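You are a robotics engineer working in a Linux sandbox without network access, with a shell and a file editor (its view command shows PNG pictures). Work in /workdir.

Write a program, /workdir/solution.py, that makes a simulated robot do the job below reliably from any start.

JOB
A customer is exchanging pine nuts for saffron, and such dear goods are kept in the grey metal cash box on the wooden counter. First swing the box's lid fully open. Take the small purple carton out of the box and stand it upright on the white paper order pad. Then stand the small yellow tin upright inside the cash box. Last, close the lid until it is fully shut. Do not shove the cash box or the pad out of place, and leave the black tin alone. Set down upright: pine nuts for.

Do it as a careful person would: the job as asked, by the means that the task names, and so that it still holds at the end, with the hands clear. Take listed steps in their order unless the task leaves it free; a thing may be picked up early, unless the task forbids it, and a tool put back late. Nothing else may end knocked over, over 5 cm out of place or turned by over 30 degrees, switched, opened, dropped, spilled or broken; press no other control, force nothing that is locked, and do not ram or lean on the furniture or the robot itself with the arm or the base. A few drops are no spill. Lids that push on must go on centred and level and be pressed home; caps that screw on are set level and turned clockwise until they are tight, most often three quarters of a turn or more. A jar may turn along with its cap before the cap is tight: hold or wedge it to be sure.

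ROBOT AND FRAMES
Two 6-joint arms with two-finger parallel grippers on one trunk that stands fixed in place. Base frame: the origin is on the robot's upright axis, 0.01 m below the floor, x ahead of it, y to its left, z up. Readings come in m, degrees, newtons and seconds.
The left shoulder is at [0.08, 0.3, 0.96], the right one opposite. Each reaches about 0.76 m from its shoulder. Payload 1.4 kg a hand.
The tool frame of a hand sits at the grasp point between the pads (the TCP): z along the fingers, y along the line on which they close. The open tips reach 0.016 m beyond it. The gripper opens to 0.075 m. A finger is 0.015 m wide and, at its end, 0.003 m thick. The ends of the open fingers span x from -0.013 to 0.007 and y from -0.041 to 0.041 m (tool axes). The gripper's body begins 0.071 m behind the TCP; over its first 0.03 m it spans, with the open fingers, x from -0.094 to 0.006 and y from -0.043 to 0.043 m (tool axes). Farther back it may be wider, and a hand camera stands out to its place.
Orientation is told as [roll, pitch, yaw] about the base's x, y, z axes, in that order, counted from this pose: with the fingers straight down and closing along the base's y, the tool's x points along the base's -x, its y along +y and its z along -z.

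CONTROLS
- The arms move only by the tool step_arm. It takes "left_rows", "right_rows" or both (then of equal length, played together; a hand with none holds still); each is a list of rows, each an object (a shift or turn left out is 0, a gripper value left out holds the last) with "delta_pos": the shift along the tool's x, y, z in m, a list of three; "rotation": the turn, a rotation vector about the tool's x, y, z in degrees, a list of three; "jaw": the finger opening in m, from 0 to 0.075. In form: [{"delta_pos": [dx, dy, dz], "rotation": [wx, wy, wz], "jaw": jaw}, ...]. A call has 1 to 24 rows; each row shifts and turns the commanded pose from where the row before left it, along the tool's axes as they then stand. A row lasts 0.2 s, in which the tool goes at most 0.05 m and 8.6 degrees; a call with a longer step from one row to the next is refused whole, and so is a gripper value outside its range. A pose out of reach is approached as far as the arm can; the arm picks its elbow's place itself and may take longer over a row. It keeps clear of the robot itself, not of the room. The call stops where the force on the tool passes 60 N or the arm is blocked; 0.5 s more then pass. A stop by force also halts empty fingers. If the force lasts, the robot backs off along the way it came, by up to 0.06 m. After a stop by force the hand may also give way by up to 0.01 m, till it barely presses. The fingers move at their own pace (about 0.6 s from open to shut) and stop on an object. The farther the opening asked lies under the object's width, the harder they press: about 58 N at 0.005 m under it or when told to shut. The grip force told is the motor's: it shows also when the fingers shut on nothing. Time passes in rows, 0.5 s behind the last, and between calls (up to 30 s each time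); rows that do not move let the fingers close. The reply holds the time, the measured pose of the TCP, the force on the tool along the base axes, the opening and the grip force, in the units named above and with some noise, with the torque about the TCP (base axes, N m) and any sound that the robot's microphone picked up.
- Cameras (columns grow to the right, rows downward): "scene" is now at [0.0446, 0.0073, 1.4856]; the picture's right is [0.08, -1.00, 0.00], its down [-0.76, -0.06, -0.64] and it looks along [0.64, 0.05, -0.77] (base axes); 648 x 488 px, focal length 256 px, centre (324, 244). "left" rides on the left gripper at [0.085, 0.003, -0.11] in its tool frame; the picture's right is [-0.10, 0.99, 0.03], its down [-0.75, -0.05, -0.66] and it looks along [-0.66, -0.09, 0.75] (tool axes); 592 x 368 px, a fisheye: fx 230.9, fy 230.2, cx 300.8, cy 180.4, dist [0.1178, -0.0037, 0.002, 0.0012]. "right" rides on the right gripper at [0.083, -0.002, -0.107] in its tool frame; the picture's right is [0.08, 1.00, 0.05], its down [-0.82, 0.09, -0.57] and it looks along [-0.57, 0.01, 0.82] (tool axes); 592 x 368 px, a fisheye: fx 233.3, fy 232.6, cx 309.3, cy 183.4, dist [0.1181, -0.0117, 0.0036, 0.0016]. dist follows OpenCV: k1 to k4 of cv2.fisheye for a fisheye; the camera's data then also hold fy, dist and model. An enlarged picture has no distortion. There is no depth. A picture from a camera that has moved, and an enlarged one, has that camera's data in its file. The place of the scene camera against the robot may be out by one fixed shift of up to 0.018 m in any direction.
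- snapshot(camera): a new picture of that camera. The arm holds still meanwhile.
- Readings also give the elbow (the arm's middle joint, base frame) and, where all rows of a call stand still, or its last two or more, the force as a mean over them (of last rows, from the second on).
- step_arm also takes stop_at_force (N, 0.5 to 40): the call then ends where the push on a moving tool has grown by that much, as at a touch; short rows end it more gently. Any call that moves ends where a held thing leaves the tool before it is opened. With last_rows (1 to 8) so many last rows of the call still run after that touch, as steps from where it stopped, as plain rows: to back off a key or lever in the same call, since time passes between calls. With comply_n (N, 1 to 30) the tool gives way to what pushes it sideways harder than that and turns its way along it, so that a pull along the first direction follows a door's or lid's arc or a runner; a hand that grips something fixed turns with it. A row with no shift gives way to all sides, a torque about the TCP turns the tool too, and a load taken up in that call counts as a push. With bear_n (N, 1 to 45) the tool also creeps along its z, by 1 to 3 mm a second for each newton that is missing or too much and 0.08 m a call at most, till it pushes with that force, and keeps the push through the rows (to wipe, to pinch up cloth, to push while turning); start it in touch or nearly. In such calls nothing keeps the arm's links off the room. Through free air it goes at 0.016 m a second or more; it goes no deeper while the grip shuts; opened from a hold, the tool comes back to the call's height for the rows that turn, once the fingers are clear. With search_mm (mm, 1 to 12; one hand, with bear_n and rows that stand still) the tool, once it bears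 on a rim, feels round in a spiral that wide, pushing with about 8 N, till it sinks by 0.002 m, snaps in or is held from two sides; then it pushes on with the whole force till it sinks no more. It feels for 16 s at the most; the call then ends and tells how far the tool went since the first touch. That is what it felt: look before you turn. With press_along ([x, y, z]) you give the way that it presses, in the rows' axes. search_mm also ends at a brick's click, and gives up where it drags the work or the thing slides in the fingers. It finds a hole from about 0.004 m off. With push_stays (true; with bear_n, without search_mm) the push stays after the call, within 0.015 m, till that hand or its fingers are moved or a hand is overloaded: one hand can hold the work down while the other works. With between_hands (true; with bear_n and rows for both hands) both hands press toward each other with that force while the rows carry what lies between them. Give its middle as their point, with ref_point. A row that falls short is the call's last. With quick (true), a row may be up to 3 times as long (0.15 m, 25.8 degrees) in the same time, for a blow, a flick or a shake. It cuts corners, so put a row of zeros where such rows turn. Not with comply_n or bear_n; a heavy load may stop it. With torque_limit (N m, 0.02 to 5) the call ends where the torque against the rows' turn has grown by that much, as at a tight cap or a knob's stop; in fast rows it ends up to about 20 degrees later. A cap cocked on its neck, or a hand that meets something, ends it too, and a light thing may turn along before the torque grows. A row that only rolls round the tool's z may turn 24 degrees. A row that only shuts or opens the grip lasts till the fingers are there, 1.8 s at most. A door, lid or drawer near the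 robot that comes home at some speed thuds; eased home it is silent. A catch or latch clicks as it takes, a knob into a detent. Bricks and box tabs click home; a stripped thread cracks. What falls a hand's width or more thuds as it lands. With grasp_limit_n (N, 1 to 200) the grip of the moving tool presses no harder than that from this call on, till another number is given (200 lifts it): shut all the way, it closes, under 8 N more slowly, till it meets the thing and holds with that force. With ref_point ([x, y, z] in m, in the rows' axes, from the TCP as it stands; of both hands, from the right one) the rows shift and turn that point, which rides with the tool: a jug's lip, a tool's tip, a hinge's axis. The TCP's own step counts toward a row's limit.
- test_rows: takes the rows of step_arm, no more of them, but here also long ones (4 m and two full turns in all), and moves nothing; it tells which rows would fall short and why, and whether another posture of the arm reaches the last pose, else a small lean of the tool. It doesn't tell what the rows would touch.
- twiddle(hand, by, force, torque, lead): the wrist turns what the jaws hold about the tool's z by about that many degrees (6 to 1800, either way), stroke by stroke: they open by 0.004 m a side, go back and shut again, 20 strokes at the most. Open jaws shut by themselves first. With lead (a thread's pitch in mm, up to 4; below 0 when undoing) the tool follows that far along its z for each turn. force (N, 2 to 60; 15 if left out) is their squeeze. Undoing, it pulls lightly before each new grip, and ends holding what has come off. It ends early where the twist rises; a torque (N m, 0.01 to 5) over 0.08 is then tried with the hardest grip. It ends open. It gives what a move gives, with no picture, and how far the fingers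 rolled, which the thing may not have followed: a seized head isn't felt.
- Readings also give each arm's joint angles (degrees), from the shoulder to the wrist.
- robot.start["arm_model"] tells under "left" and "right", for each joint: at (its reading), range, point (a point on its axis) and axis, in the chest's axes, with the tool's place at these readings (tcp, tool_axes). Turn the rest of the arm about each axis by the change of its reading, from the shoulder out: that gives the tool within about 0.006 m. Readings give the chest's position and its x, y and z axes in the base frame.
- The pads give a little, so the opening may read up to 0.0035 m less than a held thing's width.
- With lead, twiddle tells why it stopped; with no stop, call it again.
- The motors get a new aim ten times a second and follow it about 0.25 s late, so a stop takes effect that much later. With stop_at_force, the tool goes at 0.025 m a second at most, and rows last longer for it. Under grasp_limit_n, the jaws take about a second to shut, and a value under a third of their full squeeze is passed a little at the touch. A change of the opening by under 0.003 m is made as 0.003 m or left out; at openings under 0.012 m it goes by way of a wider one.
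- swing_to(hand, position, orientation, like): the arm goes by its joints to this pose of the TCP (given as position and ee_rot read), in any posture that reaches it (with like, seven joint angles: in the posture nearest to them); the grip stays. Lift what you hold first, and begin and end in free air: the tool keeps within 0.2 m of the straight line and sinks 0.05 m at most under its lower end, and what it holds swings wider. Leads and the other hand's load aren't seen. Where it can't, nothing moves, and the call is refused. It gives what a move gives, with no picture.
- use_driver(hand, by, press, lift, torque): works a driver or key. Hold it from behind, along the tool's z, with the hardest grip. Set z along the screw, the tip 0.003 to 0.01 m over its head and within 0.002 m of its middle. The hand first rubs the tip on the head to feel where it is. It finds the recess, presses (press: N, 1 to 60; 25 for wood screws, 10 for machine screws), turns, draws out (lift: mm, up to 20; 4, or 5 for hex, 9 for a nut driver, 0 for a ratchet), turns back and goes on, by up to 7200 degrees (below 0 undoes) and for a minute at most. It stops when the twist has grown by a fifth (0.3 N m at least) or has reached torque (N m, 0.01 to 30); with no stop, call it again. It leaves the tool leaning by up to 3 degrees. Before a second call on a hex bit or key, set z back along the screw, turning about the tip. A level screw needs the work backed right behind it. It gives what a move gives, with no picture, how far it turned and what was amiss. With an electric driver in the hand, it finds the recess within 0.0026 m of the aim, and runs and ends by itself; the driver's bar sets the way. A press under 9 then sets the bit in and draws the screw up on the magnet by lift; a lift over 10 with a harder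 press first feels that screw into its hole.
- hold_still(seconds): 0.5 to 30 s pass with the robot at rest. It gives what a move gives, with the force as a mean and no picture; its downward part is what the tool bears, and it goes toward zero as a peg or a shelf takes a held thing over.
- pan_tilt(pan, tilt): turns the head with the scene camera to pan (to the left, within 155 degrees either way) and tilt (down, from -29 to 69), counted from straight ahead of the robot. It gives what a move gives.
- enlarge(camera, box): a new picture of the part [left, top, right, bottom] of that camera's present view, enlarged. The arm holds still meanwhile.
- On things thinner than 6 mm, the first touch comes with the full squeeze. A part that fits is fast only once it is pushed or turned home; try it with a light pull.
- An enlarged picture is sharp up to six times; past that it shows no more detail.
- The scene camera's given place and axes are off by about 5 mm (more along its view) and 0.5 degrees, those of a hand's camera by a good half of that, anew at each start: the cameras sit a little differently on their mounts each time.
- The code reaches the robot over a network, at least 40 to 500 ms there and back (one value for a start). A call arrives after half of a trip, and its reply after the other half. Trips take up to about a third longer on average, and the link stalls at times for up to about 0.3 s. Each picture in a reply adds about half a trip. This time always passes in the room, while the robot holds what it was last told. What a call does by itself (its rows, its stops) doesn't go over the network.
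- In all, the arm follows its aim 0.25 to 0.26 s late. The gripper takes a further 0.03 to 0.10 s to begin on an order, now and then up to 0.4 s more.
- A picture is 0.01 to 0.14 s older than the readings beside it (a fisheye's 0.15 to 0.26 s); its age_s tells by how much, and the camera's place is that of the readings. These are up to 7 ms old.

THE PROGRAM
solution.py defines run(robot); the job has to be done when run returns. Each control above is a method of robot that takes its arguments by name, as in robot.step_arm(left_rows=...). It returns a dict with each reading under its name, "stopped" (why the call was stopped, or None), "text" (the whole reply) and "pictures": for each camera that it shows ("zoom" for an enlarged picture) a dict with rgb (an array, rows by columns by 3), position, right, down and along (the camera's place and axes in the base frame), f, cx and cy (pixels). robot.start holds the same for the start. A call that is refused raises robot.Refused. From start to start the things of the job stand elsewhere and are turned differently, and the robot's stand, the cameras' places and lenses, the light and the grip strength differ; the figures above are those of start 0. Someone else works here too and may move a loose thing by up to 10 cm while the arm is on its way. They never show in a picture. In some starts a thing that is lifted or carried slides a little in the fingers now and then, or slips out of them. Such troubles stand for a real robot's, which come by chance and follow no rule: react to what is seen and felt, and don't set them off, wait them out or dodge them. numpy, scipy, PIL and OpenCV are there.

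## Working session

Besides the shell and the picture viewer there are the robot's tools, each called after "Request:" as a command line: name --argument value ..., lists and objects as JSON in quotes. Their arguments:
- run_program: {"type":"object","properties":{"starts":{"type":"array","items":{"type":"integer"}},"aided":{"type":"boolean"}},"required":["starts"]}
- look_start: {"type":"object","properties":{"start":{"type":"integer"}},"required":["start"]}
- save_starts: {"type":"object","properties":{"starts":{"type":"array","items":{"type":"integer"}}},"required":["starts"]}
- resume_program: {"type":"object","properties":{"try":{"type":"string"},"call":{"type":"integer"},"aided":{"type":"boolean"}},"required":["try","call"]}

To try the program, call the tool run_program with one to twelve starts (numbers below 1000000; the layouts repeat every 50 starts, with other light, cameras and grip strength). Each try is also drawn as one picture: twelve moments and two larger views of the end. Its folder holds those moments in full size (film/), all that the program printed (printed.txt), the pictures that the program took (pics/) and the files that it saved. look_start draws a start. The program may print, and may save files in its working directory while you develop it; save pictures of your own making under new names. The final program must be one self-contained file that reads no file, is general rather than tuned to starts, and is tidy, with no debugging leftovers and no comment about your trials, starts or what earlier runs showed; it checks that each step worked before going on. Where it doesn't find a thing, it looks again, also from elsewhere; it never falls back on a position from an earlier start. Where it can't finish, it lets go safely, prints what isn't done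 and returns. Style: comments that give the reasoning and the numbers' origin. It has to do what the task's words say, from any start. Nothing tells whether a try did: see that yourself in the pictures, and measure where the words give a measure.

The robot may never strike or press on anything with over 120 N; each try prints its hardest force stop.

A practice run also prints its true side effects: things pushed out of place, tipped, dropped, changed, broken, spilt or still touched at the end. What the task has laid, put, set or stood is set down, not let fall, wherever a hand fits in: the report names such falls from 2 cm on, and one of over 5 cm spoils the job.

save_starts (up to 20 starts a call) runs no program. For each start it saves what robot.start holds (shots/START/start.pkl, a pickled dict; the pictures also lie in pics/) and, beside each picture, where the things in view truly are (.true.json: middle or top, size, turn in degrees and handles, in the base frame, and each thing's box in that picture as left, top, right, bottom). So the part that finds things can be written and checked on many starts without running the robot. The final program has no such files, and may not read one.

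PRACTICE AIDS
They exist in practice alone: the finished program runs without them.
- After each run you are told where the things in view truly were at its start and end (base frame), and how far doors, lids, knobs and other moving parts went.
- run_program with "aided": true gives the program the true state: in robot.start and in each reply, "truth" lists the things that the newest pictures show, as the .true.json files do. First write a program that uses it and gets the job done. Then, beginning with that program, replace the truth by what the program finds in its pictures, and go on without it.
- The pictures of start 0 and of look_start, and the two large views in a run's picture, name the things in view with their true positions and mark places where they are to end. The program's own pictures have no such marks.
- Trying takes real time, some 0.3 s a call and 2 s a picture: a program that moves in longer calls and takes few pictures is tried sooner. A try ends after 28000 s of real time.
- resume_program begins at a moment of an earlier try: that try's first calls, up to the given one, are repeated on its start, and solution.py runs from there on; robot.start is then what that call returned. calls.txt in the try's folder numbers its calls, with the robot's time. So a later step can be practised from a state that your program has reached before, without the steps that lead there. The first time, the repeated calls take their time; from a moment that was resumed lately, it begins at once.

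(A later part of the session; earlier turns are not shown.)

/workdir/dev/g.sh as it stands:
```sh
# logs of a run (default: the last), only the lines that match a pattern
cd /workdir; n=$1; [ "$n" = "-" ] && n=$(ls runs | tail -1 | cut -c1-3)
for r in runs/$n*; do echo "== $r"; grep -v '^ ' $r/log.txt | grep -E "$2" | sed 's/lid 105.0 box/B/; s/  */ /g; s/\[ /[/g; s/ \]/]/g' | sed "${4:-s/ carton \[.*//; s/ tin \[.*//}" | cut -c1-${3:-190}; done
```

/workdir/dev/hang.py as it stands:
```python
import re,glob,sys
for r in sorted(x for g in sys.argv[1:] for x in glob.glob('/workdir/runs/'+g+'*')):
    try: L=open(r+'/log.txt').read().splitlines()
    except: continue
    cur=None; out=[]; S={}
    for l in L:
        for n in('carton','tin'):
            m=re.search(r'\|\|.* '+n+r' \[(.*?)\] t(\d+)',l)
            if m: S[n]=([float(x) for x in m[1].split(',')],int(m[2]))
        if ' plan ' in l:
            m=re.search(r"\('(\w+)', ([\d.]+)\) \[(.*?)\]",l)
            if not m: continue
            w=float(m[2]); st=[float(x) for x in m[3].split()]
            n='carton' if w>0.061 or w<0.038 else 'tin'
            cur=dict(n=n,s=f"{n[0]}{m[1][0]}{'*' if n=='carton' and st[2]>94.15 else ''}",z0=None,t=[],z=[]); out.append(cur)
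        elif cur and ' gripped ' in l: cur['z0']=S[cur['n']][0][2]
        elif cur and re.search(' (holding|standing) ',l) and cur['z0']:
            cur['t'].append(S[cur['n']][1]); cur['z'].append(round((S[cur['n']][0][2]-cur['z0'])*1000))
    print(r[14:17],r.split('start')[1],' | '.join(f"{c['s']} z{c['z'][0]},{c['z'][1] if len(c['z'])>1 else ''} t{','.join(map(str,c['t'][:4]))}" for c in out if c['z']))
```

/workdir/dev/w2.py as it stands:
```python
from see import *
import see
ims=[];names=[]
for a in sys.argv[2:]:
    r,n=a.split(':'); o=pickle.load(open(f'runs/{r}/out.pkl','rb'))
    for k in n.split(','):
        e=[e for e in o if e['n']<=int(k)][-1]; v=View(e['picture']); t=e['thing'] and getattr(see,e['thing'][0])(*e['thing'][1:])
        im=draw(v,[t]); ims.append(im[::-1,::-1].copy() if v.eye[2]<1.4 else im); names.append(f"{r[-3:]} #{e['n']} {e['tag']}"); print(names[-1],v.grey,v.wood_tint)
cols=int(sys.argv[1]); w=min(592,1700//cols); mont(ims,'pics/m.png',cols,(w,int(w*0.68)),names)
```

Request:
run_program --starts '[202,203,204,206,207,210,211,214,218,219]' --aided true

```text
start 202: the program ran to its end; ended at 511 s after 383 calls; force stops 0; side effects: none; picture: runs/110_start202/film.png
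truly, at the start (base frame, m): cash box lid middle [0.603, 0.167, 0.987], turned to -0.0 degrees (shut 0.0, open 105.0); saffron carton middle [0.584, 0.171, 0.941], turned 78.0 degrees; order pad middle [0.576, -0.146, 0.91], turned 11.0 degrees; pine nut tin middle [0.411, -0.099, 0.936], turned 180.0 degrees; pepper tin middle [0.43, -0.199, 0.936], turned 132.0 degrees; cash box middle [0.605, 0.167, 0.934], turned -102.0 degrees; cash register drawer middle [0.647, -0.448, 0.941], slid to 0.0 (shut 0.0, open 0.24); cash register void key middle [0.648, -0.298, 1.075], slid to -0.0 (shut 0.0, open 0.004); cash register drawer release key middle [0.645, -0.35, 1.075], slid to -0.0 (shut 0.0, open 0.004); cash register total key middle [0.638, -0.454, 1.075], slid to -0.0 (shut 0.0, open 0.004); cash register bag key middle [0.698, -0.301, 1.075], slid to -0.0 (shut 0.0, open 0.004); cash register juice key middle [0.695, -0.353, 1.075], slid to -0.0 (shut 0.0, open 0.004); cash register chestnuts key middle [0.692, -0.405, 1.075], slid to -0.0 (shut 0.0, open 0.004)
truly, at the end (base frame, m): cash box lid middle [0.602, 0.161, 0.987], turned to -0.0 degrees (shut 0.0, open 105.0); saffron carton middle [0.59, -0.144, 0.944], turned -3.0 degrees; order pad middle [0.582, -0.145, 0.91], turned 11.0 degrees; pine nut tin middle [0.608, 0.169, 0.94], turned -146.0 degrees; cash box top [0.604, 0.161, 0.911], turned -101.0 degrees; pepper tin middle [0.43, -0.199, 0.936], turned 132.0 degrees; cash register total key middle [0.638, -0.454, 1.075], slid to -0.0 (shut 0.0, open 0.004); cash register drawer release key middle [0.645, -0.35, 1.075], slid to -0.0 (shut 0.0, open 0.004); cash register void key middle [0.648, -0.298, 1.075], slid to -0.0 (shut 0.0,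 open 0.004); cash register drawer middle [0.647, -0.448, 0.941], slid to 0.0 (shut 0.0, open 0.24); cash register parsley key middle [0.688, -0.457, 1.075], slid to -0.0 (shut 0.0, open 0.004); cash register chestnuts key middle [0.692, -0.405, 1.075], slid to -0.0 (shut 0.0, open 0.004); cash register juice key middle [0.695, -0.353, 1.075], slid to -0.0 (shut 0.0, open 0.004); cash register bag key middle [0.698, -0.301, 1.075], slid to -0.0 (shut 0.0, open 0.004)
truly, parts that move: cash box lid turns from 0 (shut) to 105 (open) degrees: -0 at the start, -0 to 105 on the way, -0 at the end; cash register drawer slides from 0 (shut) to 240 (open) mm: 0 at the start, 0 to 0 on the way, 0 at the end; cash register void key slides from 0 (shut) to 4 (open) mm: -0 at the start, -0 to -0 on the way, -0 at the end; cash register drawer release key slides from 0 (shut) to 4 (open) mm: -0 at the start, -0 to -0 on the way, -0 at the end; cash register total key slides from 0 (shut) to 4 (open) mm: -0 at the start, -0 to -0 on the way, -0 at the end; cash register bag key slides from 0 (shut) to 4 (open) mm: -0 at the start, -0 to -0 on the way, -0 at the end; cash register juice key slides from 0 (shut) to 4 (open) mm: -0 at the start, -0 to -0 on the way, -0 at the end; cash register chestnuts key slides from 0 (shut) to 4 (open) mm: -0 at the start, -0 to -0 on the way, -0 at the end
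Done.

start 203: the program ran to its end; ended at 444 s after 344 calls; force stops 0; side effects: none; picture: runs/110_start203/film.png
truly, at the start (base frame, m): cash box lid middle [0.505, 0.123, 0.969], turned to -0.0 degrees (shut 0.0, open 105.0); saffron carton middle [0.488, 0.122, 0.928], turned 91.0 degrees; order pad middle [0.597, -0.168, 0.899], turned -45.0 degrees; pine nut tin middle [0.432, -0.118, 0.924], turned 15.0 degrees; pepper tin middle [0.387, -0.269, 0.924], turned 87.0 degrees; cash box middle [0.507, 0.123, 0.921], turned -89.0 degrees; cash register drawer middle [0.627, -0.498, 0.93], slid to 0.0 (shut 0.0, open 0.24); cash register void key middle [0.615, -0.348, 1.064], slid to -0.0 (shut 0.0, open 0.004); cash register drawer release key middle [0.616, -0.4, 1.064], slid to -0.0 (shut 0.0, open 0.004); cash register total key middle [0.619, -0.504, 1.064], slid to -0.0 (shut 0.0, open 0.004); cash register bag key middle [0.665, -0.347, 1.064], slid to -0.0 (shut 0.0, open 0.004); cash register juice key middle [0.666, -0.399, 1.064], slid to -0.0 (shut 0.0, open 0.004); cash register chestnuts key middle [0.667, -0.451, 1.064], slid to -0.0 (shut 0.0, open 0.004); cash register parsley key middle [0.669, -0.502, 1.064], slid to -0.0 (shut 0.0, open 0.004)
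truly, at the end (base frame, m): cash box lid middle [0.508, 0.118, 0.969], turned to -0.0 degrees (shut 0.0, open 105.0); saffron carton middle [0.601, -0.171, 0.933], turned 19.0 degrees; order pad middle [0.597, -0.168, 0.899], turned -45.0 degrees; pine nut tin middle [0.509, 0.127, 0.928], turned 99.0 degrees; cash box top [0.51, 0.118, 0.899], turned -90.0 degrees; pepper tin middle [0.387, -0.269, 0.924], turned 87.0 degrees; cash register drawer release key middle [0.616, -0.4, 1.064], slid to -0.0 (shut 0.0, open 0.004); cash register void key middle [0.615, -0.348, 1.064], slid to -0.0 (shut 0.0, open 0.004); cash register total key middle [0.619, -0.504, 1.064], slid to -0.0 (shut 0.0, open 0.004); cash register juice key middle [0.666, -0.399, 1.064], slid to -0.0 (shut 0.0, open 0.004); cash register chestnuts key middle [0.667, -0.451, 1.064], slid to -0.0 (shut 0.0, open 0.004); cash register bag key middle [0.665, -0.347, 1.064], slid to -0.0 (shut 0.0, open 0.004); cash register parsley key middle [0.669, -0.502, 1.064], slid to -0.0 (shut 0.0, open 0.004); cash register drawer middle [0.627, -0.498, 0.93], slid to 0.0 (shut 0.0, open 0.24)
truly, parts that move: cash box lid turns from 0 (shut) to 105 (open) degrees: -0 at the start, -0 to 105 on the way, -0 at the end; cash register drawer slides from 0 (shut) to 240 (open) mm: 0 at the start, 0 to 0 on the way, 0 at the end; cash register void key slides from 0 (shut) to 4 (open) mm: -0 at the start, -0 to -0 on the way, -0 at the end; cash register drawer release key slides from 0 (shut) to 4 (open) mm: -0 at the start, -0 to -0 on the way, -0 at the end; cash register total key slides from 0 (shut) to 4 (open) mm: -0 at the start, -0 to -0 on the way, -0 at the end; cash register bag key slides from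 0 (shut) to 4 (open) mm: -0 at the start, -0 to -0 on the way, -0 at the end; cash register juice key slides from 0 (shut) to 4 (open) mm: -0 at the start, -0 to -0 on the way, -0 at the end; cash register chestnuts key slides from 0 (shut) to 4 (open) mm: -0 at the start, -0 to -0 on the way, -0 at the end
Done.

start 204: the program ran to its end; ended at 699 s after 519 calls; force stops 0; side effects: none; picture: runs/110_start204/film.png
truly, at the start (base frame, m): cash box lid middle [0.654, 0.168, 0.99], turned to -0.0 degrees (shut 0.0, open 105.0); saffron carton middle [0.635, 0.168, 0.944], turned 90.0 degrees; order pad middle [0.662, -0.06, 0.914], turned -57.0 degrees; pine nut tin middle [0.493, -0.117, 0.939], turned 6.0 degrees; pepper tin middle [0.489, -0.195, 0.939], turned 89.0 degrees; cash box middle [0.656, 0.168, 0.938], turned -90.0 degrees; cash register drawer middle [0.721, -0.411, 0.944], slid to 0.0 (shut 0.0, open 0.24)
truly, at the end (base frame, m): cash box lid middle [0.651, 0.168, 0.99], turned to -0.0 degrees (shut 0.0, open 105.0); saffron carton middle [0.66, -0.056, 0.948], turned 91.0 degrees; order pad middle [0.662, -0.06, 0.914], turned -57.0 degrees; pine nut tin middle [0.65, 0.165, 0.944], turned 70.0 degrees; cash box top [0.654, 0.167, 0.914], turned -92.0 degrees; pepper tin middle [0.489, -0.195, 0.939], turned 89.0 degrees; cash register total key middle [0.712, -0.417, 1.078], slid to -0.0 (shut 0.0, open 0.004)
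truly, parts that move: cash box lid turns from 0 (shut) to 105 (open) degrees: -0 at the start, -0 to 105 on the way, -0 at the end; cash register drawer slides from 0 (shut) to 240 (open) mm: 0 at the start, 0 to 0 on the way, 0 at the end; cash register drawer release key slides from 0 (shut) to 4 (open) mm: -0 at the start, -0 to -0 on the way, -0 at the end; cash register void key slides from 0 (shut) to 4 (open) mm: -0 at the start, -0 to -0 on the way, -0 at the end; cash register total key slides from 0 (shut) to 4 (open) mm: -0 at the start, -0 to -0 on the way, -0 at the end; cash register juice key slides from 0 (shut) to 4 (open) mm: -0 at the start, -0 to -0 on the way, -0 at the end; cash register chestnuts key slides from 0 (shut) to 4 (open) mm: -0 at the start, -0 to -0 on the way, -0 at the end; cash register bag key slides from 0 (shut) to 4 (open) mm: -0 at the start, -0 to -0 on the way, -0 at the end
Done.

start 206: the program ran to its end; ended at 628 s after 505 calls; force stops 0; side effects: none; picture: runs/110_start206/film.png
truly, at the start (base frame, m): cash box lid middle [0.505, 0.047, 0.983], turned to -0.0 degrees (shut 0.0, open 105.0); saffron carton middle [0.489, 0.04, 0.942], turned 111.0 degrees; order pad middle [0.561, -0.221, 0.912], turned 72.0 degrees; pine nut tin middle [0.398, -0.216, 0.937], turned 122.0 degrees; pepper tin middle [0.39, -0.327, 0.937], turned 130.0 degrees; cash box middle [0.507, 0.047, 0.934], turned -69.0 degrees; cash register drawer release key middle [0.611, -0.417, 1.077], slid to -0.0 (shut 0.0, open 0.004); cash register void key middle [0.608, -0.365, 1.077], slid to -0.0 (shut 0.0, open 0.004); cash register total key middle [0.617, -0.521, 1.077], slid to -0.0 (shut 0.0,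 open 0.004); cash register drawer middle [0.625, -0.515, 0.943], slid to 0.0 (shut 0.0, open 0.24); cash register juice key middle [0.661, -0.414, 1.077], slid to -0.0 (shut 0.0, open 0.004); cash register chestnuts key middle [0.664, -0.466, 1.077], slid to -0.0 (shut 0.0, open 0.004); cash register bag key middle [0.658, -0.362, 1.077], slid to -0.0 (shut 0.0, open 0.004); cash register parsley key middle [0.667, -0.518, 1.077], slid to -0.0 (shut 0.0, open 0.004)
truly, at the end (base frame, m): cash box lid middle [0.511, 0.03, 0.983], turned to -0.0 degrees (shut 0.0, open 105.0); saffron carton middle [0.492, 0.023, 0.942], turned 108.0 degrees; order pad middle [0.561, -0.221, 0.912], turned 72.0 degrees; pine nut tin middle [0.398, -0.216, 0.937], turned 122.0 degrees; pepper tin middle [0.39, -0.327, 0.937], turned 130.0 degrees; cash register drawer release key middle [0.611, -0.417, 1.077], slid to -0.0 (shut 0.0, open 0.004); cash register void key middle [0.608, -0.365, 1.077], slid to -0.0 (shut 0.0, open 0.004); cash register total key middle [0.617, -0.521, 1.077], slid to -0.0 (shut 0.0, open 0.004); cash register juice key middle [0.661, -0.414, 1.077], slid to -0.0 (shut 0.0, open 0.004); cash register bag key middle [0.658, -0.362, 1.077], slid to -0.0 (shut 0.0, open 0.004); cash register chestnuts key middle [0.664, -0.466, 1.077], slid to -0.0 (shut 0.0, open 0.004); cash register drawer middle [0.625, -0.515, 0.943], slid to 0.0 (shut 0.0, open 0.24); cash register parsley key middle [0.667, -0.518, 1.077], slid to -0.0 (shut 0.0, open 0.004); cash register wine key middle [0.711, -0.412, 1.077], slid to -0.0 (shut 0.0, open 0.004); cash register granita key middle [0.708, -0.36, 1.077], slid to -0.0 (shut 0.0, open 0.004); cash register oil key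 middle [0.714, -0.463, 1.077], slid to -0.0 (shut 0.0, open 0.004)
truly, parts that move: cash box lid turns from 0 (shut) to 105 (open) degrees: -0 at the start, -0 to 1.9 on the way, -0 at the end; cash register drawer release key slides from 0 (shut) to 4 (open) mm: -0 at the start, -0 to -0 on the way, -0 at the end; cash register void key slides from 0 (shut) to 4 (open) mm: -0 at the start, -0 to -0 on the way, -0 at the end; cash register total key slides from 0 (shut) to 4 (open) mm: -0 at the start, -0 to -0 on the way, -0 at the end; cash register drawer slides from 0 (shut) to 240 (open) mm: 0 at the start, 0 to 0 on the way, 0 at the end; cash register juice key slides from 0 (shut) to 4 (open) mm: -0 at the start, -0 to -0 on the way, -0 at the end; cash register chestnuts key slides from 0 (shut) to 4 (open) mm: -0 at the start, -0 to -0 on the way, -0 at the end; cash register bag key slides from 0 (shut) to 4 (open) mm: -0 at the start, -0 to -0 on the way, -0 at the end
Not done: open the lid, stand the carton on the pad, stand the tin in the box, shut the lid (the lid does not come up).

start 207: the program ran to its end; ended at 408 s after 294 calls; force stops 0; side effects: none; picture: runs/110_start207/film.png
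truly, at the start (base frame, m): cash box lid middle [0.581, 0.03, 0.965], turned to -0.0 degrees (shut 0.0, open 105.0); saffron carton middle [0.565, 0.028, 0.926], turned 95.0 degrees; order pad middle [0.631, -0.208, 0.896], turned 97.0 degrees; pine nut tin middle [0.529, -0.283, 0.921], turned -80.0 degrees; pepper tin middle [0.439, -0.346, 0.921], turned 68.0 degrees; cash box middle [0.584, 0.03, 0.917], turned -85.0 degrees; cash register void key middle [0.671, -0.401, 1.061], slid to -0.0 (shut 0.0, open 0.004); cash register drawer release key middle [0.672, -0.453, 1.061], slid to -0.0 (shut 0.0, open 0.004)
truly, at the end (base frame, m): cash box lid middle [0.582, 0.022, 0.965], turned to -0.0 degrees (shut 0.0, open 105.0); saffron carton middle [0.627, -0.202, 0.93], turned 88.0 degrees; order pad middle [0.631, -0.208, 0.896], turned 97.0 degrees; pine nut tin middle [0.584, 0.016, 0.925], turned -37.0 degrees; pepper tin middle [0.439, -0.346, 0.921], turned 68.0 degrees; cash register void key middle [0.671, -0.401, 1.061], slid to -0.0 (shut 0.0, open 0.004); cash register drawer release key middle [0.672, -0.453, 1.061], slid to -0.0 (shut 0.0, open 0.004); cash register total key middle [0.674, -0.557, 1.061], slid to -0.0 (shut 0.0, open 0.004); cash register bag key middle [0.721, -0.4, 1.061], slid to -0.0 (shut 0.0, open 0.004); cash register juice key middle [0.722, -0.452, 1.061], slid to -0.0 (shut 0.0, open 0.004)
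truly, parts that move: cash box lid turns from 0 (shut) to 105 (open) degrees: -0 at the start, -0 to 105 on the way, -0 at the end; cash register void key slides from 0 (shut) to 4 (open) mm: -0 at the start, -0 to -0 on the way, -0 at the end; cash register drawer release key slides from 0 (shut) to 4 (open) mm: -0 at the start, -0 to -0 on the way, -0 at the end; cash register bag key slides from 0 (shut) to 4 (open) mm: -0 at the start, -0 to -0 on the way, -0 at the end; cash register total key slides from 0 (shut) to 4 (open) mm: -0 at the start, -0 to -0 on the way, -0 at the end; cash register juice key slides from 0 (shut) to 4 (open) mm: -0 at the start, -0 to -0 on the way, -0 at the end; cash register granita key slides from 0 (shut) to 4 (open) mm: -0 at the start, -0 to -0 on the way, -0 at the end; cash register wine key slides from 0 (shut) to 4 (open) mm: -0 at the start, -0 to -0 on the way, -0 at the end
Done.

start 210: the program ran to its end; ended at 489 s after 303 calls; force stops 0; side effects: none; picture: runs/110_start210/film.png
truly, at the start (base frame, m): cash box lid middle [0.551, 0.044, 0.977], turned to -0.0 degrees (shut 0.0, open 105.0); saffron carton middle [0.533, 0.047, 0.931], turned 80.0 degrees; order pad middle [0.553, -0.229, 0.9], turned 89.0 degrees; pine nut tin middle [0.4, -0.175, 0.925], turned 51.0 degrees; pepper tin middle [0.39, -0.324, 0.925], turned 107.0 degrees; cash register drawer release key middle [0.61, -0.446, 1.065], slid to -0.0 (shut 0.0, open 0.004); cash box middle [0.553, 0.043, 0.924], turned -100.0 degrees; cash register void key middle [0.612, -0.394, 1.065], slid to -0.0 (shut 0.0, open 0.004); cash register total key middle [0.606, -0.55, 1.065], slid to -0.0 (shut 0.0, open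 0.004); cash register drawer middle [0.615, -0.544, 0.93], slid to 0.0 (shut 0.0, open 0.24); cash register juice key middle [0.66, -0.448, 1.065], slid to -0.0 (shut 0.0, open 0.004); cash register chestnuts key middle [0.658, -0.5, 1.065], slid to -0.0 (shut 0.0, open 0.004); cash register bag key middle [0.662, -0.396, 1.065], slid to -0.0 (shut 0.0, open 0.004); cash register parsley key middle [0.656, -0.552, 1.065], slid to -0.0 (shut 0.0, open 0.004)
truly, at the end (base frame, m): cash box lid middle [0.559, 0.037, 0.977], turned to -0.0 degrees (shut 0.0, open 105.0); saffron carton middle [0.554, -0.211, 0.935], turned -49.0 degrees; order pad middle [0.553, -0.229, 0.9], turned 89.0 degrees; pine nut tin middle [0.56, 0.039, 0.929], turned 103.0 degrees; pepper tin middle [0.39, -0.324, 0.925], turned 107.0 degrees; cash register drawer release key middle [0.61, -0.446, 1.065], slid to -0.0 (shut 0.0, open 0.004); cash register void key middle [0.612, -0.394, 1.065], slid to -0.0 (shut 0.0, open 0.004); cash register total key middle [0.606, -0.55, 1.065], slid to -0.0 (shut 0.0, open 0.004); cash register juice key middle [0.66, -0.448, 1.065], slid to -0.0 (shut 0.0, open 0.004); cash register bag key middle [0.662, -0.396, 1.065], slid to -0.0 (shut 0.0, open 0.004); cash register chestnuts key middle [0.658, -0.5, 1.065], slid to -0.0 (shut 0.0, open 0.004); cash register parsley key middle [0.656, -0.552, 1.065], slid to -0.0 (shut 0.0, open 0.004); cash register drawer middle [0.615, -0.544, 0.93], slid to 0.0 (shut 0.0, open 0.24); cash register wine key middle [0.71, -0.45, 1.065], slid to -0.0 (shut 0.0, open 0.004); cash register granita key middle [0.712, -0.398, 1.065], slid to -0.0 (shut 0.0, open 0.004); cash register oil key middle [0.708, -0.502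, 1.065], slid to -0.0 (shut 0.0, open 0.004)
truly, parts that move: cash box lid turns from 0 (shut) to 105 (open) degrees: -0 at the start, -0 to 105 on the way, -0 at the end; cash register drawer release key slides from 0 (shut) to 4 (open) mm: -0 at the start, -0 to -0 on the way, -0 at the end; cash register void key slides from 0 (shut) to 4 (open) mm: -0 at the start, -0 to -0 on the way, -0 at the end; cash register total key slides from 0 (shut) to 4 (open) mm: -0 at the start, -0 to -0 on the way, -0 at the end; cash register drawer slides from 0 (shut) to 240 (open) mm: 0 at the start, 0 to 0 on the way, 0 at the end; cash register juice key slides from 0 (shut) to 4 (open) mm: -0 at the start, -0 to -0 on the way, -0 at the end; cash register chestnuts key slides from 0 (shut) to 4 (open) mm: -0 at the start, -0 to -0 on the way, -0 at the end; cash register bag key slides from 0 (shut) to 4 (open) mm: -0 at the start, -0 to -0 on the way, -0 at the end
Done.

start 211: the program ran to its end; ended at 514 s after 403 calls; force stops 0; side effects: none; picture: runs/110_start211/film.png
truly, at the start (base frame, m): cash box lid middle [0.621, 0.177, 0.982], turned to -0.0 degrees (shut 0.0, open 105.0); saffron carton middle [0.603, 0.179, 0.937], turned 83.0 degrees; order pad middle [0.663, -0.184, 0.908], turned -173.0 degrees; pine nut tin middle [0.568, -0.043, 0.933], turned 41.0 degrees; pepper tin middle [0.515, -0.209, 0.933], turned 91.0 degrees; cash box middle [0.624, 0.177, 0.931], turned -97.0 degrees; cash register drawer middle [0.752, -0.435, 0.938], slid to 0.0 (shut 0.0, open 0.24); cash register void key middle [0.739, -0.286, 1.072], slid to -0.0 (shut 0.0, open 0.004); cash register drawer release key middle [0.74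, -0.338, 1.072], slid to -0.0 (shut 0.0, open 0.004); cash register total key middle [0.744, -0.442, 1.072], slid to -0.0 (shut 0.0, open 0.004); cash register bag key middle [0.789, -0.284, 1.072], slid to -0.0 (shut 0.0, open 0.004); cash register juice key middle [0.79, -0.336, 1.072], slid to -0.0 (shut 0.0, open 0.004); cash register chestnuts key middle [0.792, -0.388, 1.072], slid to -0.0 (shut 0.0, open 0.004)
truly, at the end (base frame, m): cash box lid middle [0.627, 0.173, 0.982], turned to -0.0 degrees (shut 0.0, open 105.0); saffron carton middle [0.657, -0.187, 0.941], turned -15.0 degrees; order pad middle [0.664, -0.184, 0.908], turned -173.0 degrees; pine nut tin middle [0.632, 0.181, 0.937], turned 57.0 degrees; cash box top [0.629, 0.172, 0.908], turned -98.0 degrees; pepper tin middle [0.515, -0.209, 0.933], turned 91.0 degrees
truly, parts that move: cash box lid turns from 0 (shut) to 105 (open) degrees: -0 at the start, -0 to 105 on the way, -0 at the end; cash register drawer slides from 0 (shut) to 240 (open) mm: 0 at the start, 0 to 0 on the way, 0 at the end; cash register void key slides from 0 (shut) to 4 (open) mm: -0 at the start, -0 to -0 on the way, -0 at the end; cash register drawer release key slides from 0 (shut) to 4 (open) mm: -0 at the start, -0 to -0 on the way, -0 at the end; cash register total key slides from 0 (shut) to 4 (open) mm: -0 at the start, -0 to -0 on the way, -0 at the end; cash register bag key slides from 0 (shut) to 4 (open) mm: -0 at the start, -0 to -0 on the way, -0 at the end; cash register juice key slides from 0 (shut) to 4 (open) mm: -0 at the start, -0 to -0 on the way, -0 at the end; cash register chestnuts key slides from 0 (shut) to 4 (open) mm: -0 at the start, -0 to -0 on the way, -0 at the end
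Done.

start 214: the program ran to its end; ended at 391 s after 321 calls; force stops 0; side effects: none; picture: runs/110_start214/film.png
truly, at the start (base frame, m): cash box lid middle [0.555, -0.036, 0.979], turned to -0.0 degrees (shut 0.0, open 105.0); saffron carton middle [0.536, -0.038, 0.931], turned 95.0 degrees; order pad middle [0.632, -0.275, 0.902], turned 98.0 degrees; pine nut tin middle [0.487, -0.267, 0.928], turned -156.0 degrees; pepper tin middle [0.393, -0.384, 0.928], turned 119.0 degrees; cash box middle [0.558, -0.036, 0.926], turned -85.0 degrees; cash register void key middle [0.616, -0.449, 1.066], slid to -0.0 (shut 0.0, open 0.004); cash register drawer release key middle [0.613, -0.501, 1.066], slid to -0.0 (shut 0.0, open 0.004)
truly, at the end (base frame, m): cash box lid middle [0.554, -0.039, 0.979], turned to -0.0 degrees (shut 0.0, open 105.0); saffron carton middle [0.615, -0.271, 0.935], turned 106.0 degrees; order pad middle [0.633, -0.274, 0.902], turned 98.0 degrees; pine nut tin middle [0.551, -0.039, 0.933], turned -142.0 degrees; pepper tin middle [0.393, -0.384, 0.928], turned 119.0 degrees; cash register void key middle [0.616, -0.449, 1.066], slid to -0.0 (shut 0.0, open 0.004); cash register drawer release key middle [0.613, -0.501, 1.066], slid to -0.0 (shut 0.0, open 0.004); cash register total key middle [0.607, -0.605, 1.066], slid to -0.0 (shut 0.0, open 0.004); cash register bag key middle [0.666, -0.452, 1.066], slid to -0.0 (shut 0.0, open 0.004); cash register juice key middle [0.663, -0.504, 1.066], slid to -0.0 (shut 0.0, open 0.004); cash register chestnuts key middle [0.66, -0.556, 1.066], slid to -0.0 (shut 0.0, open 0.004); cash register drawer middle [0.616, -0.599, 0.932], slid to 0.0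 (shut 0.0, open 0.24); cash register parsley key middle [0.657, -0.608, 1.066], slid to -0.0 (shut 0.0, open 0.004); cash register granita key middle [0.716, -0.455, 1.066], slid to -0.0 (shut 0.0, open 0.004); cash register wine key middle [0.713, -0.507, 1.066], slid to -0.0 (shut 0.0, open 0.004)
truly, parts that move: cash box lid turns from 0 (shut) to 105 (open) degrees: -0 at the start, -0 to 105 on the way, -0 at the end; cash register void key slides from 0 (shut) to 4 (open) mm: -0 at the start, -0 to -0 on the way, -0 at the end; cash register drawer release key slides from 0 (shut) to 4 (open) mm: -0 at the start, -0 to -0 on the way, -0 at the end; cash register bag key slides from 0 (shut) to 4 (open) mm: -0 at the start, -0 to -0 on the way, -0 at the end; cash register total key slides from 0 (shut) to 4 (open) mm: -0 at the start, -0 to -0 on the way, -0 at the end; cash register juice key slides from 0 (shut) to 4 (open) mm: -0 at the start, -0 to -0 on the way, -0 at the end; cash register chestnuts key slides from 0 (shut) to 4 (open) mm: -0 at the start, -0 to -0 on the way, -0 at the end; cash register drawer slides from 0 (shut) to 240 (open) mm: 0 at the start, 0 to 0 on the way, 0 at the end
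Done.

start 218: the program ran to its end; ended at 484 s after 363 calls; force stops 0; side effects: none; picture: runs/110_start218/film.png
truly, at the start (base frame, m): cash box lid middle [0.583, 0.092, 0.98], turned to -0.0 degrees (shut 0.0, open 105.0); saffron carton middle [0.566, 0.092, 0.941], turned 90.0 degrees; order pad middle [0.651, -0.196, 0.911], turned 125.0 degrees; pine nut tin middle [0.413, -0.135, 0.937], turned 121.0 degrees; pepper tin middle [0.443, -0.31, 0.937], turned 81.0 degrees; cash box middle [0.585, 0.092, 0.932], turned -90.0 degrees; cash register void key middle [0.672, -0.348, 1.075], slid to -0.0 (shut 0.0, open 0.004); cash register drawer release key middle [0.672, -0.4, 1.075], slid to -0.0 (shut 0.0, open 0.004); cash register drawer middle [0.682, -0.498, 0.941], slid to 0.0 (shut 0.0, open 0.24)
truly, at the end (base frame, m): cash box lid middle [0.584, 0.089, 0.98], turned to -0.0 degrees (shut 0.0, open 105.0); saffron carton middle [0.66, -0.196, 0.945], turned 0.0 degrees; order pad middle [0.651, -0.196, 0.911], turned 125.0 degrees; pine nut tin middle [0.583, 0.082, 0.941], turned 152.0 degrees; cash box top [0.586, 0.089, 0.91], turned -90.0 degrees; pepper tin middle [0.443, -0.31, 0.937], turned 81.0 degrees; cash register drawer release key middle [0.672, -0.4, 1.075], slid to -0.0 (shut 0.0, open 0.004); cash register void key middle [0.672, -0.348, 1.075], slid to -0.0 (shut 0.0, open 0.004); cash register total key middle [0.674, -0.504, 1.075], slid to -0.0 (shut 0.0, open 0.004); cash register juice key middle [0.722, -0.399, 1.075], slid to -0.0 (shut 0.0, open 0.004); cash register drawer middle [0.682, -0.498, 0.941], slid to 0.0 (shut 0.0, open 0.24); cash register chestnuts key middle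 [0.723, -0.451, 1.075], slid to -0.0 (shut 0.0, open 0.004)
truly, parts that move: cash box lid turns from 0 (shut) to 105 (open) degrees: -0 at the start, -0 to 105 on the way, -0 at the end; cash register void key slides from 0 (shut) to 4 (open) mm: -0 at the start, -0 to -0 on the way, -0 at the end; cash register drawer release key slides from 0 (shut) to 4 (open) mm: -0 at the start, -0 to -0 on the way, -0 at the end; cash register drawer slides from 0 (shut) to 240 (open) mm: 0 at the start, 0 to 0 on the way, 0 at the end; cash register bag key slides from 0 (shut) to 4 (open) mm: -0 at the start, -0 to -0 on the way, -0 at the end; cash register total key slides from 0 (shut) to 4 (open) mm: -0 at the start, -0 to -0 on the way, -0 at the end; cash register juice key slides from 0 (shut) to 4 (open) mm: -0 at the start, -0 to -0 on the way, -0 at the end; cash register chestnuts key slides from 0 (shut) to 4 (open) mm: -0 at the start, -0 to -0 on the way, -0 at the end
Done.

start 219: the program ran to its end; ended at 557 s after 356 calls; force stops 0; side effects: none; picture: runs/110_start219/film.png
truly, at the start (base frame, m): cash box lid middle [0.564, 0.117, 0.979], turned to -0.0 degrees (shut 0.0, open 105.0); saffron carton middle [0.547, 0.113, 0.941], turned 104.0 degrees; order pad middle [0.553, -0.156, 0.91], turned 161.0 degrees; pine nut tin middle [0.42, 0.05, 0.936], turned -53.0 degrees; pepper tin middle [0.412, -0.254, 0.936], turned 83.0 degrees; cash box middle [0.566, 0.117, 0.931], turned -76.0 degrees; cash register drawer middle [0.647, -0.448, 0.94], slid to 0.0 (shut 0.0, open 0.24); cash register drawer release key middle [0.638, -0.35, 1.075], slid to -0.0 (shut 0.0, open 0.004); cash register void key middle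 [0.638, -0.298, 1.075], slid to -0.0 (shut 0.0, open 0.004); cash register total key middle [0.639, -0.454, 1.075], slid to -0.0 (shut 0.0, open 0.004); cash register juice key middle [0.688, -0.35, 1.075], slid to -0.0 (shut 0.0, open 0.004); cash register chestnuts key middle [0.689, -0.402, 1.075], slid to -0.0 (shut 0.0, open 0.004); cash register bag key middle [0.688, -0.298, 1.075], slid to -0.0 (shut 0.0, open 0.004); cash register parsley key middle [0.689, -0.454, 1.075], slid to -0.0 (shut 0.0, open 0.004)
truly, at the end (base frame, m): cash box lid middle [0.569, 0.112, 0.979], turned to -0.0 degrees (shut 0.0, open 105.0); saffron carton middle [0.54, -0.165, 0.945], turned 130.0 degrees; order pad middle [0.555, -0.158, 0.91], turned 162.0 degrees; pine nut tin middle [0.564, 0.113, 0.94], turned -12.0 degrees; cash box top [0.571, 0.113, 0.91], turned -77.0 degrees; pepper tin middle [0.412, -0.254, 0.936], turned 83.0 degrees; cash register total key middle [0.639, -0.454, 1.075], slid to -0.0 (shut 0.0, open 0.004); cash register drawer release key middle [0.638, -0.35, 1.075], slid to -0.0 (shut 0.0, open 0.004); cash register void key middle [0.638, -0.298, 1.075], slid to -0.0 (shut 0.0, open 0.004); cash register drawer middle [0.647, -0.448, 0.94], slid to 0.0 (shut 0.0, open 0.24); cash register parsley key middle [0.689, -0.454, 1.075], slid to -0.0 (shut 0.0, open 0.004); cash register chestnuts key middle [0.689, -0.402, 1.075], slid to -0.0 (shut 0.0, open 0.004); cash register juice key middle [0.688, -0.35, 1.075], slid to -0.0 (shut 0.0, open 0.004); cash register bag key middle [0.688, -0.298, 1.075], slid to -0.0 (shut 0.0, open 0.004)
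truly, parts that move: cash box lid turns from 0 (shut) to 105 (open) degrees: -0 at the start, -0 to 105 on the way, -0 at the end; cash register drawer slides from 0 (shut) to 240 (open) mm: 0 at the start, 0 to 0 on the way, 0 at the end; cash register drawer release key slides from 0 (shut) to 4 (open) mm: -0 at the start, -0 to -0 on the way, -0 at the end; cash register void key slides from 0 (shut) to 4 (open) mm: -0 at the start, -0 to -0 on the way, -0 at the end; cash register total key slides from 0 (shut) to 4 (open) mm: -0 at the start, -0 to -0 on the way, -0 at the end; cash register juice key slides from 0 (shut) to 4 (open) mm: -0 at the start, -0 to -0 on the way, -0 at the end; cash register chestnuts key slides from 0 (shut) to 4 (open) mm: -0 at the start, -0 to -0 on the way, -0 at the end; cash register bag key slides from 0 (shut) to 4 (open) mm: -0 at the start, -0 to -0 on the way, -0 at the end
Done.
```

```bash
cd /workdir; python dev/hang.py 110; sh dev/g.sh 110 '#[0-9]+ hang|!! [sN]' 120
```

```text
110 202 cl z126,129 t1,1,3,1 | cr z0, t0 | cr z115,124 t1,1,1,1 | tl z125,134 t0,0,2,1
110 203 cr z104,133 t2,2,2,1 | tl z114,129 t1,4,4,1
110 204 cl* z125,126 t1,2,2,1 | cr* z116,139 t1,1,2,2 | tl z128,139 t0,0,2,1
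110 206 
110 207 cr z110,136 t1,3,3,2 | tr z116,130 t2,1,3,1
110 210 cr* z113,130 t19,5,4,3 | tr z120,125 t1,2,3,1
110 211 cl z-1, t0 | cl z127,120 t0,1,2,1 | cr z120,126 t3,4,4,5 | tl z113,139 t2,1,2,1
110 214 tr z0,0 t0,0,0,0 | tr z122,132 t3,2,4,2
110 218 cl z127,124 t0,0,3,0 | cr z126,119 t1,3,3,1 | tl z129,131 t1,0,1,1
110 219 tr z125,121 t0,2,2,1 | cl* z124,132 t1,2,4,1 | tl z124,130 t0,1,3,1
== runs/110_start202
#189 hang 0 [0.1 0.3 3.2] [77.5 79.2 83.3 94.2 97.5 89.2 79.2 74.2 71.7] || B 8,-7 y-2 t0
#192 hang 0 [-0.3 -0.1 2.5] [71.7 71.7 78.3 84.2 94.2 85.8 73.3 67.5 66.7] || B 8,-7 y-2 t0
#239 !! stopped in row 11 (right hand): the held thing left the tool; the commanded pose is now the measured one [] || B
#268 hang 0 [-1.845 1.022 -0.85] [82.5] || B 8,-7 y-2 t0
#324 hang 0 [6.2 -0.3 -0.4] [95.8] || B 8,-7 y-2 t0
#327 hang 0 [6.4 0.2 -0.3] [97.5] || B 8,-7 y-2 t0
#376 !! None ['heard: click'] || lid -0.0 box -1,-6 y1 t0
== runs/110_start203
#191 hang 0 [0.2 2.8 2.5] [81.7] || B 4,-5 y-2 t0
#194 hang 0 [-0.5 -0.9 -4.4] [70.] || B 4,-5 y-2 t0
#285 hang 0 [6.5 -1.3 -4.1] [92.5] || B 4,-5 y-2 t0
#337 !! None ['heard: click'] || lid -0.0 box 3,-5 y-1 t0
== runs/110_start204
#357 hang 0 [-1.9 0.6 -3.6] [69.2 46.7 87.5 88.3 99.2 85.8 82.5 76.7 72.5] || B 7,-2 y-5 t0
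#360 hang 0 [-2.7 0.7 -3.3] [72.5 46.7 75.8 81.7 97.5 97.5 85.8 80.8 76.7] || B 7,-2 y-5 t0
#393 hang 0 [0.6 -0.9 16.1] [70. 72.5 77.5 82.5 96.7 95. 80. 76.7 71.7] || B 7,-2 y-5 t0
#396 hang 0 [2.7 -1.1 15.3] [69.2 71.7 79.2 82.5 93.3 90.8 75. 78.3 77.5] || B 7,-2 y-5 t0
#460 hang 0 [0.7 0.8 4.5] [80.8] || B 7,-2 y-5 t0
#463 hang 0 [0.3 -0.1 4.6] [90.8] || B 7,-2 y-5 t0
#513 !! None ['heard: click'] || lid -0.0 box -2,-1 y-2 t0
== runs/110_start206
#137 !! None ['heard: click'] || lid 0.0 box 1,-1 y-1 t0
#143 !! stopped in row 7 (right hand): the arm was blocked; the commanded pose is now the measured one [] || lid -0.0 bo
== runs/110_start207
#172 hang -40 [17.7 -3.6 -9.8] [75. 45. 50.8 57.5 58.3 46.7 45. 39.2 38.3] || B 5,-11 y-3 t0
#175 hang 10 [-4. -0.5 -1.4] [50. 46.7 53.3 55.8 54.2 76.7 46.7 45.8 49.2] || B 5,-11 y-3 t0
#237 hang 0 [-5.2 -0.8 4.8] [90.8] || B 5,-11 y-3 t0
#240 hang 0 [-5.4 0.3 3.4] [82.5] || B 5,-11 y-3 t0
#287 !! None ['heard: click'] || lid -0.0 box 0,-8 y-3 t0
== runs/110_start210
#172 hang 0 [30.7 2.4 -16.2] [21.7] || B 11,-8 y-3 t0
#176 hang 0 [-6.8 -0.7 -12.] [99.2] || B 11,-8 y-3 t0
#248 hang 0 [8.2 -1.3 -1.1] [84.2] || B 11,-8 y-3 t0
#297 !! None ['heard: click'] || lid -0.0 box 8,-7 y-3 t0
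== runs/110_start211
#194 !! stopped in row 10 (left hand): the held thing left the tool; the commanded pose is now the measured one [] || B 
#226 hang 0 [-3.7 0.2 1.3] [74.2 75.8 79.2 89.2 99.2 78.3 70.8 70. 67.5] || B 3,-5 y-1 t0
#284 hang 0 [-0. 0.9 5.7] [93.3] || B 3,-5 y-1 t0
#287 hang 0 [-1.1 0.8 2.9] [92.5] || B 3,-5 y-1 t0
#342 hang 0 [4.6 -0.4 1.4] [76.7] || B 3,-5 y-1 t0
#345 hang 0 [3.6 0.2 0.5] [78.3] || B 3,-5 y-1 t0
#396 !! None ['heard: click'] || lid -0.0 box 5,-5 y-1 t0
== runs/110_start214
#196 hang 0 [3.3 -0.6 0.3] [77.5 80.8 83.3 95.8 98.3 88.3 78.3 68.3 68.3] || B 6,-7 y-1 t0
#199 hang 0 [4.2 -0.2 -3.8] [77.5 83.3 86.7 86.7 100. 99.2 85.8 75. 74.2] || B 6,-7 y-1 t0
#266 hang 0 [6.4 0. -4.8] [94.2] || B 6,-7 y-1 t0
#314 !! None ['heard: click'] || lid -0.0 box -1,-3 y-1 t0
== runs/110_start218
#189 hang 0 [-2.7 0.4 -3.] [76.7 79.2 82.5 83.3 100. 85. 80.8 69.2 72.5] || B 2,-3 y0 t0
#243 hang 0 [-1.996 -1.181 -1.57] [99.2] || B 2,-3 y0 t0
#246 hang 0 [-2. -1.9 -1.4] [98.3] || B 2,-3 y0 t0
#303 hang 0 [2.7 -2. 2.] [83.3] || B 2,-3 y0 t0
#306 hang 0 [1.648 -1.289 1.902] [94.2] || B 2,-3 y0 t0
#356 !! None ['heard: click'] || lid -0.0 box 1,-3 y0 t0
== runs/110_start219
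#43 hang 0 [6.1 0.5 -4.4] [95.] || lid -0.0 box 0,0 y0 t0
#46 hang 0 [3.7 0.2 -3.2] [92.5] || lid -0.0 box 0,0 y0 t0
#237 hang 0 [-0.1 -2.2 -4.9] [70.8] || B 4,-6 y-2 t0
#240 hang 0 [-1.38 1.649 -1.862] [92.5] || B 4,-6 y-2 t0
#297 hang 0 [4.4 -1.2 2.4] [93.3] || B 4,-6 y-2 t0
#300 hang 0 [3.5 -1.3 2.3] [93.3] || B 4,-6 y-2 t0
#349 !! None ['heard: click'] || lid -0.0 box 5,-4 y-1 t0
```

```bash
cd /workdir; sh dev/g.sh 110_start206 'spread|lip|drawn|top|nail|seat (2|5|12)|pull|!! [sNb]|relaxed|propped|gone' 150; python dev/w2.py 4 110_start207:172,175 110_start210:172 110_start204:393
```

```text
== runs/110_start206
#15 spread 6 -25 || lid -0.0 box 0,0 y0 t0
#90 lip 0.0078 [-1.2 3.8 -4.5] || lid -0.0 box 7,3 y-1 t0
#95 drawn [-10.6 -6.2 0.2] 0.0077 || lid -0.0 box -3,-2 y0 t0
#105 top [1.8 -2.5 0.5] || lid -0.0 box -3,-2 y0 t0
#109 nail [4.4 5.2 10.5] [-36.2 -1. 111. 31.6 22.6 -114.9] || lid -0.0 box -3,-2 y0 t0
#111 seat 2 [4.9 8.8 4.8] || lid -0.0 box -3,-2 y0 t0
#117 seat 5 [3.7 11.5 -5.] || lid 0.0 box -3,-2 y0 t0
#125 seat 12 [2.8 12.3 -6.9] || lid 0.0 box -3,-2 y0 t0
#127 pull 12 True [2.9 12.7 -7.1] [0.5 -0.2 2.3] 0.0075 || lid 0.1 box -3,-2 y0 t0
#129 pull 16 True [3. 12.8 -7.1] [0.9 -0.5 2.3] 0.0075 || lid 0.1 box -2,-2 y0 t0
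#131 pull 20 True [3.2 12.8 -7.1] [1.7 -1.4 2.4] 0.0075 || lid 0.1 box -2,-2 y0 t0
#133 pull 24 True [3.2 12.7 -7.2] [1.6 -1.4 2.4] 0.0075 || lid 0.1 box -2,-2 y0 t0
#135 pull 28 True [8. 22.4 -21.3] [2.5 1.7 7.7] 0.0073 || lid 1.9 box 1,-2 y-1 t0
#137 !! None ['heard: click'] || lid 0.0 box 1,-1 y-1 t0
#137 pull 32 True [10. 23.6 -24.8] [2.4 1.9 2.9] 0.0075 || lid 0.0 box 1,-1 y-1 t0
#139 pull 36 True [9.8 23.6 -25.1] [3.9 0.3 2.7] 0.0075 || lid -0.0 box 2,-1 y-1 t0
#141 pull 40 True [10.6 24.6 -24.8] [2.3 2.7 2.8] 0.0075 || lid -0.0 box 2,-1 y-1 t0
#143 !! stopped in row 7 (right hand): the arm was blocked; the commanded pose is now the measured one [] || lid -0.0 box 3,-4 y-2 t0
#143 pull 44 False [11.2 14. -24.6] [2.2 -0.3 2.8] 0.0075 || lid -0.0 box 3,-4 y-2 t0
#147 gone 1 || lid -0.0 box 4,-4 y-2 t0
#149 gone 2 || lid -0.0 box 4,-4 y-2 t0
#151 lifter gone [4.1 15. -21.8] || lid -0.0 box 4,-4 y-2 t0
#164 spread 6 -25 || lid -0.0 box 4,-4 y-2 t0
#241 lip 0.0077 [-0.8 2.8 -3.1] || lid -0.0 box 10,-2 y-3 t0
#246 drawn [-10.4 -7.1 0.] 0.0077 || lid -0.0 box -1,-6 y-1 t0
#252 top [-2.2 6.8 0.1] || lid -0.0 box -1,-6 y-1 t0
#255 nail [-1.2 18.6 -4.7] [-35.3 1.3 109.5 35.1 22.1 -111.2] || lid -0.0 box -1,-6 y-1 t0
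#257 seat 2 [0.7 23.3 -17.7] || lid -0.0 box 0,-6 y-1 t0
#263 seat 5 [0.9 22.5 -20.1] || lid -0.0 box 0,-6 y-1 t0
#271 seat 12 [0.9 22.8 -24.1] || lid -0.0 box 0,-6 y-1 t0
#275 nail [-0.3 20.1 -6.1] [-34.7 0.4 110.8 34.7 22.2 -111.] || lid -0.0 box 0,-6 y-1 t0
#277 seat 2 [1.4 23.1 -18.4] || lid -0.0 box 0,-6 y-1 t0
#283 seat 5 [3.4 21.7 -20.6] || lid -0.0 box 2,-7 y-1 t0
#291 seat 12 [3.4 22. -23.1] || lid -0.0 box 2,-7 y-1 t0
#295 nail [0.7 22.7 -5.5] [-33.8 -1. 112.1 34.3 22. -110.3] || lid -0.0 box 2,-7 y-1 t0
#297 seat 2 [3.5 24.8 -18.1] || lid -0.0 box 2,-7 y-1 t0
#303 seat 5 [5.9 22.6 -21.] || lid -0.0 box 4,-9 y-2 t0
#311 seat 12 [5.7 22.9 -24.] || lid -0.0 box 4,-10 y-2 t0
#315 gone 1 || lid -0.0 box 5,-10 y-2 t0
#317 gone 2 || lid -0.0 box 5,-10 y-2 t0
#319 lifter gone [4.9 20.2 -20.8] || lid -0.0 box 5,-10 y-2 t0
#332 spread 6 -25 || lid -0.0 box 5,-10 y-2 t0
#406 lip 0.0078 [-1.2 3.3 -4.6] || lid -0.0 box 11,-8 y-3 t0
#411 drawn [-11. -6.6 0.] 0.0077 || lid -0.0 box 1,-13 y-1 t0
#422 top [3.4 2.3 -0.2] || lid -0.0 box 1,-13 y-1 t0
#425 nail [-0.3 20.4 -7.8] [-36. 2.4 109.1 34.8 22.9 -112.] || lid -0.0 box 1,-13 y-1 t0
#427 seat 2 [1.7 22.2 -18.] || lid -0.0 box 1,-13 y-1 t0
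#433 seat 5 [2.1 21.7 -20.1] || lid -0.0 box 2,-13 y-1 t0
#441 seat 12 [1.8 22.2 -24.2] || lid -0.0 box 2,-13 y-1 t0
#445 nail [0.4 21.4 -6.2] [-35.2 1.2 110. 34.7 22.3 -111.3] || lid -0.0 box 2,-13 y-1 t0
#447 seat 2 [2.3 23.8 -17.8] || lid -0.0 box 2,-13 y-1 t0
#453 seat 5 [3.2 23.1 -20.1] || lid -0.0 box 3,-14 y-1 t0
#461 seat 12 [2.9 23.7 -25.1] || lid -0.0 box 3,-14 y-2 t0
#465 nail [1.7 21.4 -7.2] [-34.5 0.4 111.1 34. 21.9 -110.4] || lid -0.0 box 3,-14 y-2 t0
#467 seat 2 [3.5 22.8 -18.2] || lid 0.0 box 3,-14 y-2 t0
#473 seat 5 [5.7 20.1 -20.8] || lid -0.0 box 5,-16 y-2 t0
#481 seat 12 [5.6 20.8 -24.] || lid -0.0 box 5,-17 y-2 t0
#485 gone 1 || lid -0.0 box 6,-17 y-2 t0
#487 gone 2 || lid -0.0 box 6,-17 y-2 t0
#489 lifter gone [4.6 17.7 -20.5] || lid -0.0 box 6,-17 y-2 t0
207 #172 hang [-0.   -0.01] [0.29 0.3 ]
207 #175 hang [-0.01 -0.02] [0.33 0.33]
210 #172 hang [ 0.01 -0.06] [0.22 0.22]
204 #393 hang [0.04 0.05] [0.26 0.26]
```

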